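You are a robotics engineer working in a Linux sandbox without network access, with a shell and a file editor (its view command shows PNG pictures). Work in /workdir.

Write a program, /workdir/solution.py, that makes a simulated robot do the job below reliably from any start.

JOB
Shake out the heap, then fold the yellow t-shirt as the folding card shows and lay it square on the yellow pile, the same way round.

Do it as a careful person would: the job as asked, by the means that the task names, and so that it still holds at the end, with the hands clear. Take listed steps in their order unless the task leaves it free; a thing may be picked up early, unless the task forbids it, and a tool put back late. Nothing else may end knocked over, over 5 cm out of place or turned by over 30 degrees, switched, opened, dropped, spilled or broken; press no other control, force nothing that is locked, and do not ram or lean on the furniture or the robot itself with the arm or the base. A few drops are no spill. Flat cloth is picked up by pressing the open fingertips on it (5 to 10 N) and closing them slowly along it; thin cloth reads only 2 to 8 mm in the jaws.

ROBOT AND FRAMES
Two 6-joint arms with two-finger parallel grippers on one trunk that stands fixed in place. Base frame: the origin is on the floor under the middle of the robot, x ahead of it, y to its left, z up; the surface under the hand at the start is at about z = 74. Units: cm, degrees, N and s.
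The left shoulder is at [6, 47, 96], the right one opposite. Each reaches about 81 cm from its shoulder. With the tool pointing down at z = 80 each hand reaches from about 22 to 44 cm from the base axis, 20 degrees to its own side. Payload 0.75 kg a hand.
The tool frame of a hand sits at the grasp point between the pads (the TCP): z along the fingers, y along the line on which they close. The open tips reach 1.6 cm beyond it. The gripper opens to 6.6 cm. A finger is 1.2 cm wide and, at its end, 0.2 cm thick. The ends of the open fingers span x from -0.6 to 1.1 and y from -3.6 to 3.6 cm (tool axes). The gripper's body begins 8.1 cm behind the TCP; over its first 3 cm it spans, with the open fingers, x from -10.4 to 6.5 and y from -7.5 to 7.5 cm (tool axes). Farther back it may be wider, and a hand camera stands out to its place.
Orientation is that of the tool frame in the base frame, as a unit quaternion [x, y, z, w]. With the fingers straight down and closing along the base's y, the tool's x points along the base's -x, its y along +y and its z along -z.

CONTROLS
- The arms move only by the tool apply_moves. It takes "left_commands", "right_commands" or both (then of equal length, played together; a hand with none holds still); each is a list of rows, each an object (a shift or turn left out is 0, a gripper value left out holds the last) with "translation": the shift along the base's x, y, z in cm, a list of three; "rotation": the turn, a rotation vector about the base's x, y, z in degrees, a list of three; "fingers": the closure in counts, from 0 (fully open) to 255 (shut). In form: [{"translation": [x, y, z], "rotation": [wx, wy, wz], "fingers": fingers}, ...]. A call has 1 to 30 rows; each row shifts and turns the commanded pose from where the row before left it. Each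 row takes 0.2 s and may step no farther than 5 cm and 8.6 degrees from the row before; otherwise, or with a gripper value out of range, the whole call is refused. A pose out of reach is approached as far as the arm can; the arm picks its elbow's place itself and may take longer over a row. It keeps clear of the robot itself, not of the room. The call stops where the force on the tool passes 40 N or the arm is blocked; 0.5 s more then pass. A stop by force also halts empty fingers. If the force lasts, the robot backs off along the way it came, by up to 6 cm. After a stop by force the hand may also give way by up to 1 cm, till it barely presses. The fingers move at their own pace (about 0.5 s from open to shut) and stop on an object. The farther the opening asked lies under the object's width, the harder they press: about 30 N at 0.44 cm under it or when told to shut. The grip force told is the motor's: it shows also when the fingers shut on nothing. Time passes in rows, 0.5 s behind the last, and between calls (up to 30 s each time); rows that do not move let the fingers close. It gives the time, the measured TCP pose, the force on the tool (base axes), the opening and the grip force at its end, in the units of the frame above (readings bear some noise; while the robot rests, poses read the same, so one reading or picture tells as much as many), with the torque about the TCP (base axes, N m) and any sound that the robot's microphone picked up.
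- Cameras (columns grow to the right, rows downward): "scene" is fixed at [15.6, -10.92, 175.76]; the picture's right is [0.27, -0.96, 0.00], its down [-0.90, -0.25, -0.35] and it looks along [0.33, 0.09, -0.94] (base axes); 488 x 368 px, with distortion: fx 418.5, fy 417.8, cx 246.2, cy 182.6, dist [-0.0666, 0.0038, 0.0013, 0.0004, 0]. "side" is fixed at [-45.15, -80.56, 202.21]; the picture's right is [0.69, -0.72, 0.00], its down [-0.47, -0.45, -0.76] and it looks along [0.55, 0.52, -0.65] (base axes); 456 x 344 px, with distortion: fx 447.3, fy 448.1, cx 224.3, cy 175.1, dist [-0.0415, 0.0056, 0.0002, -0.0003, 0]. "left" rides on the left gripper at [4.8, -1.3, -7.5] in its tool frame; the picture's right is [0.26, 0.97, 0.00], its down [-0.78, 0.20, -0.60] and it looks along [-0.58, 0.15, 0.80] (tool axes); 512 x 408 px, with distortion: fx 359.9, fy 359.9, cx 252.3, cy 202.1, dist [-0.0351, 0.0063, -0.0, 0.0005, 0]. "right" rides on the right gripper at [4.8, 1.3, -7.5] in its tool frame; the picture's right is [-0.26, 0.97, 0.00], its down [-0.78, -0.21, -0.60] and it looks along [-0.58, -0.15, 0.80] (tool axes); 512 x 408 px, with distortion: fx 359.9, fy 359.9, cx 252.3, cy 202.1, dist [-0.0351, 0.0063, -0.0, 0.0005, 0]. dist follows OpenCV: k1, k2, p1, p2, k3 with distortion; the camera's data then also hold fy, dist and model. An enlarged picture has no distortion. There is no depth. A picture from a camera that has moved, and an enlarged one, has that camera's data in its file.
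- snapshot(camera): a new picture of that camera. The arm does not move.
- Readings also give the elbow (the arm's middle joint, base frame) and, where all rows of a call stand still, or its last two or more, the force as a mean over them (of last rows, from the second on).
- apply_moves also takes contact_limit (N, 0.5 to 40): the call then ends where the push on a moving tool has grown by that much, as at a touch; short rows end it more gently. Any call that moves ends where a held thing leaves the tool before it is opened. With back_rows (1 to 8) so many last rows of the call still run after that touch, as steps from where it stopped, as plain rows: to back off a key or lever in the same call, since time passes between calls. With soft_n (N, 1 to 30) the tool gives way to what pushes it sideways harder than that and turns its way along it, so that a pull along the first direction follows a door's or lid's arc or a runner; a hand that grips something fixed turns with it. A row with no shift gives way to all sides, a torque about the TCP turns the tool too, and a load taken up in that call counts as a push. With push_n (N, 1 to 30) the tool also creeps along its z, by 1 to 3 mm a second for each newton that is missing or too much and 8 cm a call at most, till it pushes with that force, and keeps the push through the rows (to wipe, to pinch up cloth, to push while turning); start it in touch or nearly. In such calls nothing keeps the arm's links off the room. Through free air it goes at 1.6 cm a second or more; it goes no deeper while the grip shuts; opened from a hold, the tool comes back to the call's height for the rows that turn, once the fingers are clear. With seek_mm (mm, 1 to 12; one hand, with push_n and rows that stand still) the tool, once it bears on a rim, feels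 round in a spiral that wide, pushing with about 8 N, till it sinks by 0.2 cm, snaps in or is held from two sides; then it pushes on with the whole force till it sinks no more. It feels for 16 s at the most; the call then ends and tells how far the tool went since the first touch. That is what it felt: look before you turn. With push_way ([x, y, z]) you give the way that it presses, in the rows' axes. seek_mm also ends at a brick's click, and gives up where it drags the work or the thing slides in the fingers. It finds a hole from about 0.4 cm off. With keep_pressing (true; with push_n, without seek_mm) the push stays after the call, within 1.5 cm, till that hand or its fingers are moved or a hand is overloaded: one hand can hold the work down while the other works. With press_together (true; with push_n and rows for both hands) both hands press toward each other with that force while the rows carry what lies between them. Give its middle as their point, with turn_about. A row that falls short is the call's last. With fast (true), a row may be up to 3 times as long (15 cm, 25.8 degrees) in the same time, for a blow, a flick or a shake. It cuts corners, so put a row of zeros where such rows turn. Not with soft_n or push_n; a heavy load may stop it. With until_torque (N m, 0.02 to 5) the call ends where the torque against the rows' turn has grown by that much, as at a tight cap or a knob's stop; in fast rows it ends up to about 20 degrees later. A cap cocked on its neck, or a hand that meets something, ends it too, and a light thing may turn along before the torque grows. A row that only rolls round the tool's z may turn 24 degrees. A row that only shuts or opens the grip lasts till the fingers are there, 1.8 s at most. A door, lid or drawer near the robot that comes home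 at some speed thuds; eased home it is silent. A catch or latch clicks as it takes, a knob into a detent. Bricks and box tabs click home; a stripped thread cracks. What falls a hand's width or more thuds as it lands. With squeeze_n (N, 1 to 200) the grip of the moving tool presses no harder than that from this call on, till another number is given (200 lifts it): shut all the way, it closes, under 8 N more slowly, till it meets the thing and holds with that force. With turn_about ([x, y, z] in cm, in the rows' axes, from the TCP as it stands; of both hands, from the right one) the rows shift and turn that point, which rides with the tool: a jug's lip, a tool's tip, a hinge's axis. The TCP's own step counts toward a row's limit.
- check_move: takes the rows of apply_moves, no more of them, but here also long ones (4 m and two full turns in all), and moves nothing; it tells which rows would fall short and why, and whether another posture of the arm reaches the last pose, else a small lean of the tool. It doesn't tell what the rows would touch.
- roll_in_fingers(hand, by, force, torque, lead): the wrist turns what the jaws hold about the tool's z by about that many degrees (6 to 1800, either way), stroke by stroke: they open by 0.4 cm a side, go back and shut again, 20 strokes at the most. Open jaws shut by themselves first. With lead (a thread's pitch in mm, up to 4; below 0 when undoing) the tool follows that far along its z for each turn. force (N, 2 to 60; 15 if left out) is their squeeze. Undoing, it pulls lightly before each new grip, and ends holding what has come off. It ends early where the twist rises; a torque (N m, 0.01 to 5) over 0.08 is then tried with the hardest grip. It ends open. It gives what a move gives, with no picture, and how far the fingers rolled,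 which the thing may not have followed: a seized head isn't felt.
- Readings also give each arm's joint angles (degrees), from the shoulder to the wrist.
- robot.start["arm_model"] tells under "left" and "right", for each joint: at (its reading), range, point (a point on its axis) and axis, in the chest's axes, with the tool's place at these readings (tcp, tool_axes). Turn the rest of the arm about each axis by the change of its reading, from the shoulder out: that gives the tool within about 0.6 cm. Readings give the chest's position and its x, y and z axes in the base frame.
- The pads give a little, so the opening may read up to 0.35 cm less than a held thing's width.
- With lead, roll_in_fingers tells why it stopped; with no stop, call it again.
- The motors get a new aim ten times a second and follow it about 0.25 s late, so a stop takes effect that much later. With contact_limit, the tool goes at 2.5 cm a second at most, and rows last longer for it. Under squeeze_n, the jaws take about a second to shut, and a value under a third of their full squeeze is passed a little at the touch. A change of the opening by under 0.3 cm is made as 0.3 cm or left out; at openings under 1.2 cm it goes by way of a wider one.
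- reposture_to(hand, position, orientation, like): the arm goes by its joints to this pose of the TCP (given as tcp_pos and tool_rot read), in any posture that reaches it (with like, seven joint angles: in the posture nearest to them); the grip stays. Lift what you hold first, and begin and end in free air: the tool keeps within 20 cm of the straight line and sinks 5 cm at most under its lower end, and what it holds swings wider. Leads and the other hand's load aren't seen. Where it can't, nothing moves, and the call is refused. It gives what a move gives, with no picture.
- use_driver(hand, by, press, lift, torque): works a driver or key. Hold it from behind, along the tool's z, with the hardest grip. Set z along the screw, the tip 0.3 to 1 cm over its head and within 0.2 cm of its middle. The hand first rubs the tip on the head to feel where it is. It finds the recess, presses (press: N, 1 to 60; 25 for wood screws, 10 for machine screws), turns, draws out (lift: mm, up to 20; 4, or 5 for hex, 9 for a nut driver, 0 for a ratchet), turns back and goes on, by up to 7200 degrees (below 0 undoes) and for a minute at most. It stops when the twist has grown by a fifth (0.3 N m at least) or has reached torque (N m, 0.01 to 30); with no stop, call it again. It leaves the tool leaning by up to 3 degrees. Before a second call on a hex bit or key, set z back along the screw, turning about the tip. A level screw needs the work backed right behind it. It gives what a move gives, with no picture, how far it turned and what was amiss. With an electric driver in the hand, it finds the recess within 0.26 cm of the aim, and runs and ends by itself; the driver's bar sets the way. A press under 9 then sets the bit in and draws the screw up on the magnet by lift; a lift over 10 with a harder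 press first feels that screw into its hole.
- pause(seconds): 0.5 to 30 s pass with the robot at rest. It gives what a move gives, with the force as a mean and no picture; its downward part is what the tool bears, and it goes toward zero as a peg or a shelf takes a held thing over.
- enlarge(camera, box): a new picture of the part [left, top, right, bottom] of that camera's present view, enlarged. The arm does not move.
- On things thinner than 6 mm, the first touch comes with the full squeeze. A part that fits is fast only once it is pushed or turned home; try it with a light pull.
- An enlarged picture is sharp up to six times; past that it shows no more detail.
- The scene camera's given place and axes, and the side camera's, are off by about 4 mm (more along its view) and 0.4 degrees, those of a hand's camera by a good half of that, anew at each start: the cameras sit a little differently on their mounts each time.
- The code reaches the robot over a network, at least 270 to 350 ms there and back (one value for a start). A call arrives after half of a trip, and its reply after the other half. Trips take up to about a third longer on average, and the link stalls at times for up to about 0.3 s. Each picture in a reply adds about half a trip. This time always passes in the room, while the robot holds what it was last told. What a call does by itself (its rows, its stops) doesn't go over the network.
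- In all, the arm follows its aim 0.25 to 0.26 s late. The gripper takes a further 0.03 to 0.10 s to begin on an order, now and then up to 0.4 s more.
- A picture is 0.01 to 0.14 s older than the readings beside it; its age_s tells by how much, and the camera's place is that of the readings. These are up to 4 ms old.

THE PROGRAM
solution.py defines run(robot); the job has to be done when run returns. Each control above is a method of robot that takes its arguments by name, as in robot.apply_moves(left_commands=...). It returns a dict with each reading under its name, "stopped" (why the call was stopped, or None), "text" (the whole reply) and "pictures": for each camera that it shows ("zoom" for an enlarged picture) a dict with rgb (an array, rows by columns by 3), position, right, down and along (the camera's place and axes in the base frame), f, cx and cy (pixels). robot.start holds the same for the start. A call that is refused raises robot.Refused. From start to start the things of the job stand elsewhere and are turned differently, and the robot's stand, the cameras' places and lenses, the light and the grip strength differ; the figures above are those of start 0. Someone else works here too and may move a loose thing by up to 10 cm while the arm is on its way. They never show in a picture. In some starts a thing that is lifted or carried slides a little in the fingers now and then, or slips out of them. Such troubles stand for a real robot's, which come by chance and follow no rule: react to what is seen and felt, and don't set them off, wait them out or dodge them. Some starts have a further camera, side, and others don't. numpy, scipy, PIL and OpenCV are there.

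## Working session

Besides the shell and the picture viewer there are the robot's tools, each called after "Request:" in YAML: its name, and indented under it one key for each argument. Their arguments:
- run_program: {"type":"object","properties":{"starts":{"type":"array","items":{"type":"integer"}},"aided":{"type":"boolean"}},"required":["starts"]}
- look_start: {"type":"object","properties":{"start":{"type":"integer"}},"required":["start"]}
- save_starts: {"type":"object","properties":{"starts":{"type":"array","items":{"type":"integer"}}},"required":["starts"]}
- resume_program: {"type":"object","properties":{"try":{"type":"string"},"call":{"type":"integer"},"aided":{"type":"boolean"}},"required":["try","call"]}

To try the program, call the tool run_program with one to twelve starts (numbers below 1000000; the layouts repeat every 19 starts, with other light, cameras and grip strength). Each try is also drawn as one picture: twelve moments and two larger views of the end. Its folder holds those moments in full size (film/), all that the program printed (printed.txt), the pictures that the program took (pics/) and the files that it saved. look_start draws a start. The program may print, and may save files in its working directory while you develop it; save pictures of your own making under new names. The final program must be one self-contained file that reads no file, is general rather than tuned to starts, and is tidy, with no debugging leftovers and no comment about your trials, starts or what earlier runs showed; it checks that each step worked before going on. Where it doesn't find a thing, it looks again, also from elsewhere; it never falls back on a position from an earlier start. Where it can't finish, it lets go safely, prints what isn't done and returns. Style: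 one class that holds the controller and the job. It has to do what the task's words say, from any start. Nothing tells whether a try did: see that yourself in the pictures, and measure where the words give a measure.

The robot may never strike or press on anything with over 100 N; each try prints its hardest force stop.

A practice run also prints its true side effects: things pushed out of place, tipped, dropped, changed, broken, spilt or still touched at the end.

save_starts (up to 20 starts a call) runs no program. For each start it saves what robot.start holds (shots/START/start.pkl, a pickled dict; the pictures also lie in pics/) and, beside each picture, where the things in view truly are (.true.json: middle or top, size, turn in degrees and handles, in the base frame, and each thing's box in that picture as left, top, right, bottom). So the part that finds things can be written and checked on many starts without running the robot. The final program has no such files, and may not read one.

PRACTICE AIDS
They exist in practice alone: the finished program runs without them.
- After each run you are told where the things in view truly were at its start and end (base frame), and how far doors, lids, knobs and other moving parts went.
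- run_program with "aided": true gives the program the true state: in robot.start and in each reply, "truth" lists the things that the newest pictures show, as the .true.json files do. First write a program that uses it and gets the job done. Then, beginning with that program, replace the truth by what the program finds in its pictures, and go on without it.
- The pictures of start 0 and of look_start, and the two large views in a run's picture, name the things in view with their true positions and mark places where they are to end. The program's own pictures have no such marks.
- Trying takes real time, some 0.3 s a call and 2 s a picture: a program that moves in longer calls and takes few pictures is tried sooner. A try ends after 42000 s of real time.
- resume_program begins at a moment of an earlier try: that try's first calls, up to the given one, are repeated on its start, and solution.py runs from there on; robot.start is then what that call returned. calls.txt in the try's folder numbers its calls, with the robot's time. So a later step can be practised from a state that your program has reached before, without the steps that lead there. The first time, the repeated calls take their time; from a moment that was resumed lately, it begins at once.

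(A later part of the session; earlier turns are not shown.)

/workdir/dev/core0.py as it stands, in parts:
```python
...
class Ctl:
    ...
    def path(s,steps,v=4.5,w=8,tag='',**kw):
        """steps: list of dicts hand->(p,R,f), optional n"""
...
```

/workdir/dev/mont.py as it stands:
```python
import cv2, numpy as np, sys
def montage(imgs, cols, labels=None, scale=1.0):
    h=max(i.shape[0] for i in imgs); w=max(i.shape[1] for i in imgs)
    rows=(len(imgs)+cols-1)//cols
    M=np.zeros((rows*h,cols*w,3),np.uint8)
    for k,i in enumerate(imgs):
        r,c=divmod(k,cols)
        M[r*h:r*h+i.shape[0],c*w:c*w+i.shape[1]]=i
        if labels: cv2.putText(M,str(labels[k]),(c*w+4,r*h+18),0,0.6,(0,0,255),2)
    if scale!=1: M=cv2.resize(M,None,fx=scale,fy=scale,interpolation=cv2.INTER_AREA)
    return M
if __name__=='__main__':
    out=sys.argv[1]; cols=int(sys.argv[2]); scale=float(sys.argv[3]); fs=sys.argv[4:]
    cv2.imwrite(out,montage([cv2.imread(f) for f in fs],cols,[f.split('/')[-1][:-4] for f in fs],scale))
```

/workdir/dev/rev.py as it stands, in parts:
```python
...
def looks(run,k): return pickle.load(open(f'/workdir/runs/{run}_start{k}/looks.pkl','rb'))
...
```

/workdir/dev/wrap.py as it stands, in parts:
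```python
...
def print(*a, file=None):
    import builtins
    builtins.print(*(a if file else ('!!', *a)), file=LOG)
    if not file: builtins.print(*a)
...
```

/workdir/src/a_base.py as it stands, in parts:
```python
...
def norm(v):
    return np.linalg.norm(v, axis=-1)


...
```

View /workdir/tmp/a.png

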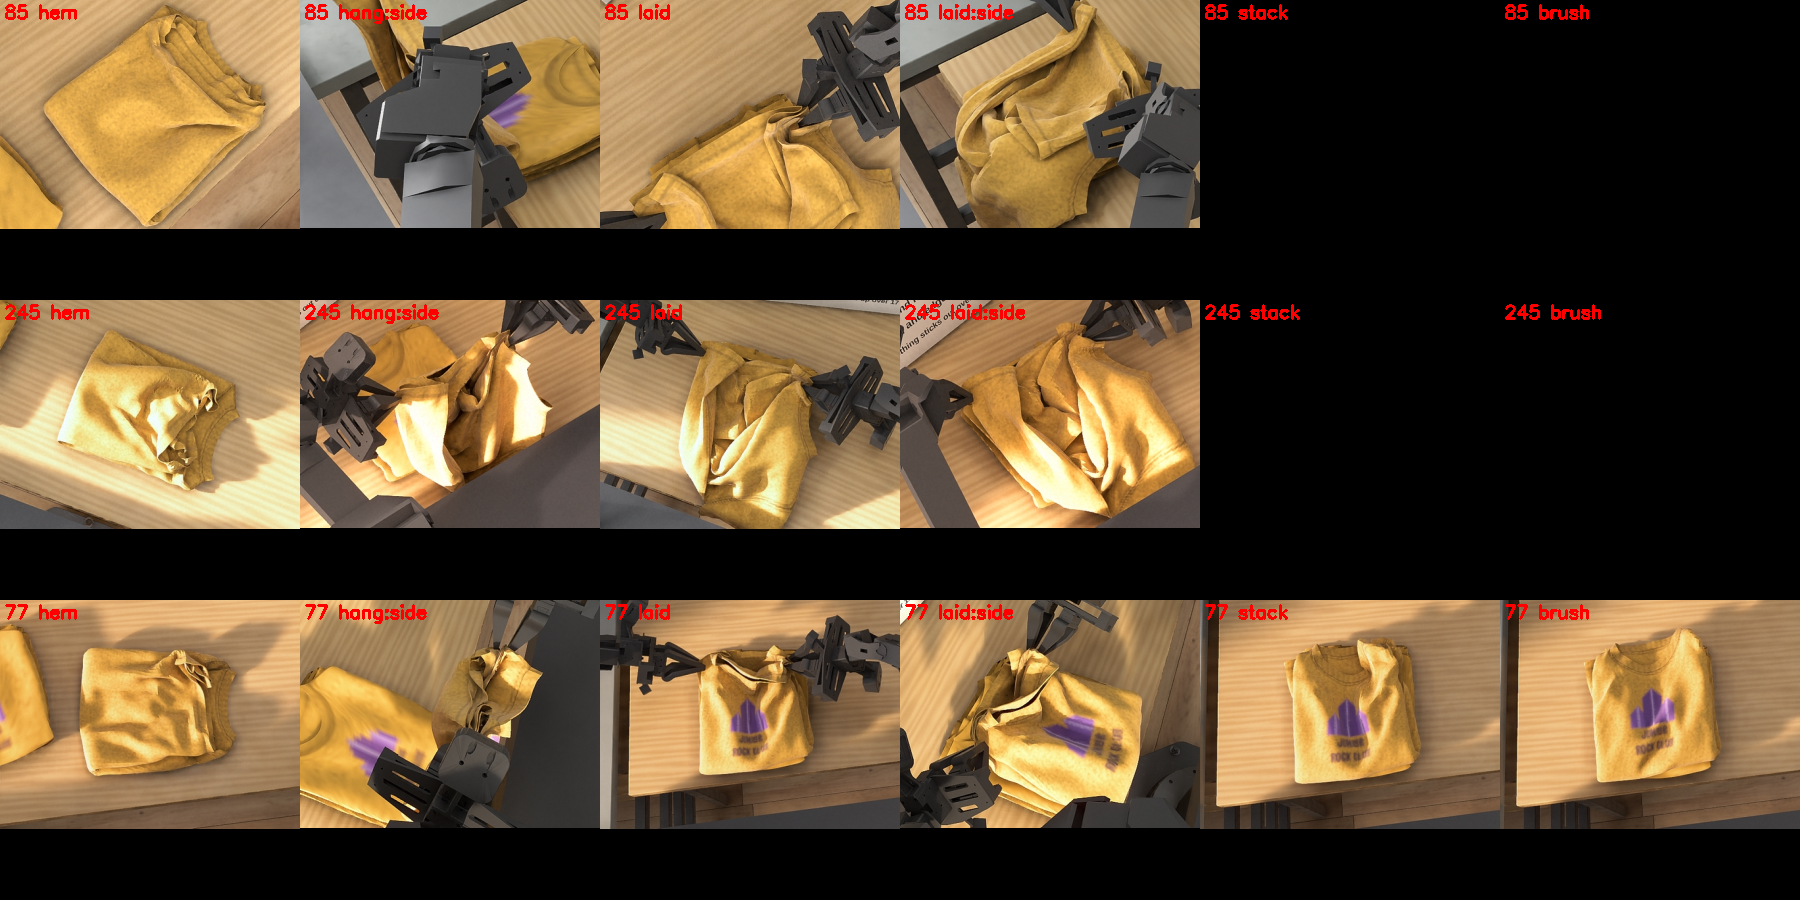

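```bash
cd /workdir && cat > tmp/cp5.py <<'EOF'
import glob,re,ast,numpy as np
for p in sorted(glob.glob('/workdir/runs/0[345]*_start*/log.txt')):
    t=open(p).read()
    for seg in re.split(r'== stack ',t)[1:]:
        seg=re.split(r'## attempt|== return_pile',seg)[0]
        m=re.search(r'at hang (\{.*\}) (\[.*\])',seg)
        if not m: continue
        pre=seg[:m.start()]
        ws=re.findall(r'widths (\[.*?\]) .* gap ([\d.]+)',pre); h=ast.literal_eval(m.group(1))
        pin=ast.literal_eval(re.search(r'pinch (\{.*\})',pre).group(1))
        after=pre[pre.rfind('widths'):]
        seq={s:[(float(z.split(',')[2]),float(w)) for z,w in re.findall(r'^     %s \[(.*?)\] err.* w ([\d.]+)'%s,after,re.M)] for s in 'lr'}
        before=pre[:pre.find('widths')]
        zz={s:re.findall(r'^     %s \[(.*?)\] err'%s,before,re.M)[-1].split(',')[2] for s in 'lr'}
        ends=re.search(r'ends (\[.*?\]) sides (\[.*?\])',pre); e,s=map(ast.literal_eval,ends.groups())
        err=re.search(r'!! EXPECT (.{25})',seg)
        print(p.split('/')[-2].replace('_start','/'),'len %.1f wid %.1f'%(e[1]-e[0],s[1]-s[0]),'lean %.0f'%np.hypot(*pin['left'][3:5]),'z',zz['l'],zz['r'],[w for w,_ in ws],'gap',ws[-1][1],'->%.1f'%np.linalg.norm(np.subtract(h['left'],h['right'])),m.group(2),seq['l'][:-1],err.group(1) if err else '')
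EOF
python tmp/cp5.py
```

```text
039/16 len 24.3 wid 20.9 lean 23 z  75.0  74.5 ['[0.82, 0.76]'] gap 14.8 ->19.1 [0.75, 0.69] [(101.3, 0.75)] 
039/17 len 24.7 wid 20.7 lean 19 z  74.8  75.1 ['[0.76, 0.79]'] gap 14.9 ->19.1 [0.68, 0.72] [(101.0, 0.68)] 
039/6 len 25.5 wid 19.5 lean 25 z  75.1  74.6 ['[0.82, 0.78]'] gap 12.5 ->17.8 [0.75, 0.68] [(101.9, 0.78)] 
041/21 len 25.8 wid 21.0 lean 23 z  75.1  74.7 ['[0.82, 0.66]'] gap 11.4 ->16.3 [0.48, 0.6] [] 
041/29 len 24.0 wid 19.2 lean 23 z  75.5  74.6 ['[0.67, 0.86]'] gap 13.3 ->17.7 [0.61, 0.49] [] 
041/30 len 25.0 wid 19.4 lean 16 z  74.9  75.0 ['[0.28, 0.82]', '[0.62, 0.84]'] gap 9.1 ->13.2 [0.44, 0.76] [] 
041/33 len 27.1 wid 19.2 lean 21 z  75.2  74.1 ['[0.53, 0.43]', '[0.9, 0.71]'] gap 8.8 ->12.9 [0.78, 0.65] [] a hand did not get where 
041/34 len 25.1 wid 20.5 lean 23 z  75.1  74.3 ['[0.8, 0.84]'] gap 13.1 ->17.4 [0.73, 0.76] [(100.7, 0.73)] 
041/37 len 25.2 wid 19.5 lean 21 z  74.3  74.6 ['[0.73, 0.73]'] gap 13.3 ->16.6 [0.66, 0.63] [(100.7, 0.66)] 
042/41 len 24.2 wid 19.8 lean 23 z  74.9  74.3 ['[0.65, 0.76]'] gap 11.7 ->16.7 [0.43, 0.68] [] 
042/46 len 23.8 wid 20.2 lean 18 z  75.2  75.0 ['[0.78, 0.74]'] gap 13.3 ->16.8 [0.71, 0.68] [] 
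042/50 len 23.6 wid 19.5 lean 21 z  74.8  74.6 ['[0.77, 0.77]'] gap 13.0 ->16.6 [0.73, 0.66] [] the shirt does not lie sm
042/55 len 23.3 wid 19.8 lean 21 z  74.9  75.1 ['[0.74, 0.89]'] gap 12.9 ->17.3 [0.44, 0.78] [] 
042/56 len 24.1 wid 20.6 lean 23 z  74.3  74.7 ['[0.73, 0.76]'] gap 12.4 ->16.1 [0.63, 0.66] [(99.1, 0.63)] 
043/57 len 23.8 wid 19.7 lean 24 z  74.9  74.4 ['[0.62, 0.85]'] gap 13.6 ->16.9 [0.43, 0.78] [(98.9, 0.43)] 
043/58 len 23.6 wid 19.7 lean 30 z  75.3  74.3 ['[0.7, 0.63]'] gap 13.9 ->18.1 [0.59, 0.44] [(98.6, 0.59)] 
043/62 len 24.7 wid 19.8 lean 26 z  74.7  74.6 ['[0.56, 0.71]'] gap 12.0 ->16.5 [0.47, 0.65] [(100.0, 0.5)] 
043/64 len 24.2 wid 20.5 lean 24 z  74.9  74.6 ['[0.56, 0.66]'] gap 13.9 ->17.7 [0.52, 0.6] [(99.3, 0.52)] 
043/72 len 24.7 wid 20.4 lean 28 z  75.0  74.4 ['[0.78, 0.87]'] gap 13.4 ->17.4 [0.68, 0.49] [] 
046/59 len 24.2 wid 20.6 lean 19 z  75.1  74.8 ['[0.34, 0.78]', '[0.5]'] gap 14.3 ->18.5 [0.39, 0.7] [] 
046/66 len 23.8 wid 20.8 lean 25 z  75.1  74.7 ['[0.68, 0.83]'] gap 13.0 ->17.9 [0.6, 0.7] [] the shirt does not lie sq
046/73 len 23.8 wid 19.5 lean 25 z  75.1  74.6 ['[0.65, 0.7]'] gap 12.8 ->17.0 [0.62, 0.6] [] 
046/74 len 25.2 wid 20.1 lean 21 z  74.9  75.0 ['[0.83, 0.83]'] gap 12.1 ->17.7 [0.77, 0.74] [] 
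046/75 len 23.3 wid 20.9 lean 22 z  74.3  74.7 ['[0.84, 0.48]'] gap 15.0 ->19.1 [0.7, 0.44] [(98.2, 0.73)] 
046/79 len 24.6 wid 19.7 lean 22 z  74.9  74.2 ['[0.62, 0.72]'] gap 12.8 ->16.9 [0.26, 0.64] [] the shirt does not lie sm
046/86 len 23.3 wid 21.2 lean 24 z  75.4  74.7 ['[0.65, 0.83]'] gap 14.8 ->18.6 [0.5, 0.68] [] 
047/48 len 24.6 wid 20.8 lean 24 z  75.5  74.9 ['[0.85, 0.85]'] gap 13.2 ->16.2 [0.53, 0.74] [] 
047/52 len 24.5 wid 19.7 lean 20 z  75.1  74.4 ['[0.83, 0.81]'] gap 12.6 ->16.4 [0.74, 0.64] [] 
047/61 len 24.5 wid 21.9 lean 17 z  75.1  75.0 ['[0.49, 0.7]'] gap 15.0 ->18.2 [0.45, 0.53] [] 
047/65 len 24.1 wid 20.1 lean 20 z  75.2  74.9 ['[0.67, 0.74]'] gap 12.2 ->16.5 [0.64, 0.67] [] 
047/69 len 24.4 wid 20.6 lean 20 z  74.9  74.5 ['[0.68, 0.72]'] gap 14.3 ->16.9 [0.58, 0.65] [(99.2, 0.58)] 
047/81 len 24.2 wid 19.7 lean 22 z  74.7  74.6 ['[0.73, 0.82]'] gap 12.8 ->16.3 [0.67, 0.71] [(99.2, 0.67)] 
047/85 len 23.6 wid 20.0 lean 22 z  75.1  74.9 ['[0.66, 0.84]'] gap 13.9 ->17.8 [0.48, 0.8] [(98.7, 0.48)] the shirt does not lie sm
047/85 len 23.4 wid 20.2 lean 24 z  75.1  74.9 ['[0.86, 0.86]'] gap 14.4 ->16.6 [0.76, 0.76] [] the shirt does not lie sm
047/87 len 25.3 wid 20.4 lean 24 z  75.3  75.0 ['[0.42, 0.71]', '[0.46]'] gap 12.8 ->15.1 [0.44, 0.63] [(99.9, 0.44)] 
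047/93 len 24.4 wid 19.6 lean 17 z  74.9  75.2 ['[0.75, 0.71]'] gap 13.3 ->16.4 [0.68, 0.65] [(99.0, 0.68)] 
047/94 len 24.4 wid 20.1 lean 28 z  74.6  74.8 ['[0.4, 0.66]', '[0.8]'] gap 13.0 ->15.8 [0.62, 0.58] [(98.8, 0.62)] the shirt does not lie sq
047/99 len 25.3 wid 21.4 lean 18 z  75.1  74.8 ['[0.78, 0.82]'] gap 13.6 ->17.1 [0.68, 0.67] [(100.0, 0.68)] 
052/213 len 24.9 wid 21.2 lean 22 z  75.3  75.0 ['[0.74, 0.65]'] gap 13.8 ->16.4 [0.71, 0.5] [(100.1, 0.71)] 
052/216 len 24.7 wid 21.0 lean 26 z  75.0  74.6 ['[0.9, 0.8]'] gap 15.1 ->18.2 [0.7, 0.7] [(99.8, 0.74)] 
052/217 len 25.5 wid 19.2 lean 18 z  75.2  74.7 ['[0.75, 0.78]'] gap 12.8 ->17.8 [0.61, 0.65] [] the shirt does not lie sm
052/223 len 24.4 wid 19.4 lean 24 z  75.0  74.3 ['[0.77, 0.78]'] gap 13.2 ->16.4 [0.71, 0.73] [(99.2, 0.71)] 
052/48 len 24.9 wid 19.8 lean 22 z  75.4  74.7 ['[0.85, 0.71]'] gap 13.2 ->16.2 [0.78, 0.64] [] 
052/81 len 24.6 wid 20.1 lean 20 z  74.8  74.6 ['[0.73, 0.84]'] gap 13.0 ->16.1 [0.67, 0.67] [(99.4, 0.67)] 
052/94 len 24.8 wid 19.7 lean 27 z  74.4  74.8 ['[0.62, 0.84]'] gap 13.7 ->16.4 [0.48, 0.4] [(99.4, 0.48)] 
055/220 len 24.3 wid 20.8 lean 17 z  75.0  75.0 ['[0.71, 0.81]'] gap 14.0 ->17.4 [0.65, 0.71] [] 
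055/240 len 25.1 wid 21.2 lean 22 z  74.9  74.4 ['[0.49, 0.87]'] gap 13.4 ->16.9 [0.46, 0.76] [] 
055/245 len 24.6 wid 19.3 lean 17 z  75.1  75.1 ['[0.88, 0.85]'] gap 13.3 ->17.9 [0.36, 0.73] [] the folded shirt has come
055/263 len 24.0 wid 22.2 lean 20 z  75.0  74.6 ['[0.59, 0.59]'] gap 13.7 ->17.7 [0.46, 0.49] [(98.9, 0.46)] 
055/270 len 26.7 wid 20.3 lean 17 z  75.1  74.9 ['[0.7, 0.78]'] gap 12.0 ->15.9 [0.59, 0.74] [(101.1, 0.59)] 
055/77 len 25.7 wid 20.7 lean 20 z  75.1  74.5 ['[0.75, 0.91]'] gap 11.7 ->14.4 [0.66, 0.68] [(100.3, 0.66)] the shirt does not lie sm
055/85 len 23.4 wid 19.9 lean 24 z  75.3  74.8 ['[0.66, 0.84]'] gap 14.1 ->17.8 [0.4, 0.76] [(98.2, 0.4)] the folded shirt has come
055/97 len 25.8 wid 20.6 lean 22 z  75.2  74.8 ['[0.66, 0.75]'] gap 12.6 ->15.8 [0.57, 0.69] [] 
```

```bash
cd /workdir && cat tmp/so.py; python tmp/so.py 047,052,055 | cut -c1-220; grep TRUTH runs/055_start97/log.txt | tail -1; cat tmp/gv.txt | cut -c1-3000
```

```text
"""Stack close-ups, turned square to the pile: python tmp/so.py RUN,RUN [z]"""
import sys; sys.path.insert(0,'/workdir/dev')
from rev import *
ims=[];lab=[]; z=float(sys.argv[2]) if len(sys.argv)>2 else 79.6; px=int(os.environ.get('PX',11))
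U,V=np.meshgrid(np.arange(16,-16,-1/px),np.arange(17,-17,-1/px))
def warp(p,pile,z):
    P=place(np.dstack([U,V]),pile); uv=project(p,np.dstack([P,np.full(U.shape,z)])).astype(np.float32)
    return cv2.remap(p['rgb'],uv[...,0],uv[...,1],cv2.INTER_CUBIC)[:,:,::-1].copy()
c=lambda q:np.round((np.array([16,17])-np.asarray(q,float))*px).astype(np.int32)
for run in sys.argv[1].split(','):
  for k in starts(run):
    LL=looks(run,k)
    for f in sorted(glob.glob(f'/workdir/runs/{run}_start{k}/z_stack*_scene.png')):
        n=int(re.search(r'stack(\d+)',f).group(1)); prev=[L for L in LL if L['call']<n and not L['name'].endswith('_stack')][-1]; L=[L for L in LL if L['call']>n][0]
        if L['T']['centre'][2]<78: continue
        pile=prev['pile']; o=warp(zpic(f),pile,z)
        cv2.polylines(o,[c(np.array([(1,1),(1,-1),(-1,-1),(-1,1)])*(10.4,12.2))],True,(0,255,0),1)
        for q in local(np.array(L['T']['corners']),pile): cv2.circle(o,tuple(c(q).tolist()),3,(0,0,255),1)
        if not ims:
            r=warp(pic(run,k,prev),pile,77.6); cv2.polylines(r,[c(np.array([(1,1),(1,-1),(-1,-1),(-1,1)])*(10.4,12.2))],True,(0,255,0),1); ims.append(r); lab.append('pile')
        ims.append(o); lab.append(f"{run} {k} top {L['T']['top_z']}")
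cv2.imwrite('/workdir/tmp/a.png',montage(ims,int(os.environ.get('COLS',5)),lab,1)); print(len(ims))
26
  TRUTH [{'name': 'yellow t-shirt', 'centre': [49.8, 27.8, 79.3], 'corners': [[35.9, 34.4, 78.3], [44.4, 14.1, 79.3], [64.4, 22.2, 78.9], [56.8, 40.5, 79.4]], 'top_z': 81.5, 'own_corners': [[57.2, 34.0, 79.1], [62.8, 27.0, 79.0], [51.0, 29.1, 78.6], [50.5, 25.3, 79.1]], 'lies_open': 0.28, 'neck': [60.9, 32.1, 78.6]}]
```

```bash
cd /workdir && python - <<'EOF'
import sys; sys.path.insert(0,'/workdir/dev')
from rev import *
LL=looks('055',97)
for L in LL[-9:]:
    print(L['name'],[ {k:v for k,v in t.items() if k!='box'} for t in L['truth'] if 'pile' in t['name'] or 'fold' in t['name']])
print([t['name'] for t in LL[0]['truth']])
EOF
cat tmp/sb.py; PX=11 COLS=4 python tmp/sb.py 055 79.8
```

```text
v18_fetch_pile []
v19_stack [{'name': 'folded yellow t-shirt', 'centre': [36.4, 22.7, 77.1], 'size': [21.5, 24.4, 2.1], 'yaw': -80.0, 'tilt': 0, 'foot_top_z': [76.1, 78.1]}, {'name': 'folded yellow t-shirt', 'centre': [38.5, 24.1, 75.0], 'size': [21.5, 24.4, 2.1], 'yaw': -84.0, 'tilt': 0, 'foot_top_z': [73.8, 76.2]}, {'name': 'folding card', 'centre': [80.8, 4.2, 88.5], 'size': [42.0, 13.6, 29.0], 'yaw': -105.0, 'tilt': 0, 'foot_top_z': [74.0, 103.0]}]
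v20_stack [{'name': 'folded yellow t-shirt', 'centre': [36.4, 22.7, 77.1], 'size': [21.5, 24.4, 2.1], 'yaw': -80.0, 'tilt': 0, 'foot_top_z': [76.1, 78.1]}, {'name': 'folded yellow t-shirt', 'centre': [38.5, 24.1, 75.0], 'size': [21.5, 24.4, 2.1], 'yaw': -84.0, 'tilt': 0, 'foot_top_z': [73.8, 76.2]}, {'name': 'folding card', 'centre': [80.8, 4.2, 88.5], 'size': [42.0, 13.6, 29.0], 'yaw': -105.0, 'tilt': 0, 'foot_top_z': [74.0, 103.0]}]
v21_stack [{'name': 'folded yellow t-shirt', 'centre': [36.4, 22.7, 77.1], 'size': [21.5, 24.4, 2.1], 'yaw': -80.0, 'tilt': 0, 'foot_top_z': [76.1, 78.1]}, {'name': 'folded yellow t-shirt', 'centre': [38.5, 24.1, 75.0], 'size': [21.5, 24.4, 2.1], 'yaw': -84.0, 'tilt': 0, 'foot_top_z': [73.8, 76.2]}, {'name': 'folding card', 'centre': [80.8, 4.2, 88.5], 'size': [42.0, 13.6, 29.0], 'yaw': -105.0, 'tilt': 0, 'foot_top_z': [74.0, 103.0]}]
v22_stack []
v23_stack []
v24_stack []
v25_return_pile []
v26_start []
['yellow t-shirt', 'amethyst box', 'malachite box', 'brown carton left bottom flap', 'pyrite box', 'brown carton front bottom flap', 'azurite box', 'brown carton left wall', 'brown carton']
"""Stack close-ups, turned square to the pile: python tmp/so.py RUN,RUN [z]"""
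import sys; sys.path.insert(0,'/workdir/dev')
from rev import *
ims=[];lab=[]; z=float(sys.argv[2]) if len(sys.argv)>2 else 79.6; px=int(os.environ.get('PX',11))
U,V=np.meshgrid(np.arange(16,-16,-1/px),np.arange(17,-17,-1/px))
def warp(p,pile,z):
    P=place(np.dstack([U,V]),pile); uv=project(p,np.dstack([P,np.full(U.shape,z)])).astype(np.float32)
    return cv2.remap(p['rgb'],uv[...,0],uv[...,1],cv2.INTER_CUBIC)[:,:,::-1].copy()
c=lambda q:np.round((np.array([16,17])-np.asarray(q,float))*px).astype(np.int32)
for run in sys.argv[1].split(','):
  for k in starts(run):
    LL=looks(run,k)
    for f in sorted(glob.glob(f'/workdir/runs/{run}_start{k}/z_brush*_scene.png')):
        n=int(re.search(r'brush(\d+)',f).group(1)); prev=[L for L in LL if L['call']<n and not L['name'].endswith('_stack')][-1]; L=[L for L in LL if L['call']>n][0]
        if L['T']['centre'][2]<78: continue
        pile=prev['pile']; o=warp(zpic(f),pile,z)
        cv2.polylines(o,[c(np.array([(1,1),(1,-1),(-1,-1),(-1,1)])*(10.75,12.2))],True,(0,255,0),1)
        for q in local(np.array(L['T']['corners']),pile): cv2.circle(o,tuple(c(q).tolist()),3,(0,0,255),1)
        if not ims:
            r=warp(pic(run,k,prev),pile,77.6); cv2.polylines(r,[c(np.array([(1,1),(1,-1),(-1,-1),(-1,1)])*(10.75,12.2))],True,(0,255,0),1); ims.append(r); lab.append('pile')
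        ims.append(o); lab.append(f"{run} {k} top {L['T']['top_z']}")
cv2.imwrite('/workdir/tmp/a.png',montage(ims,int(os.environ.get('COLS',5)),lab,1)); print(len(ims))
7
```

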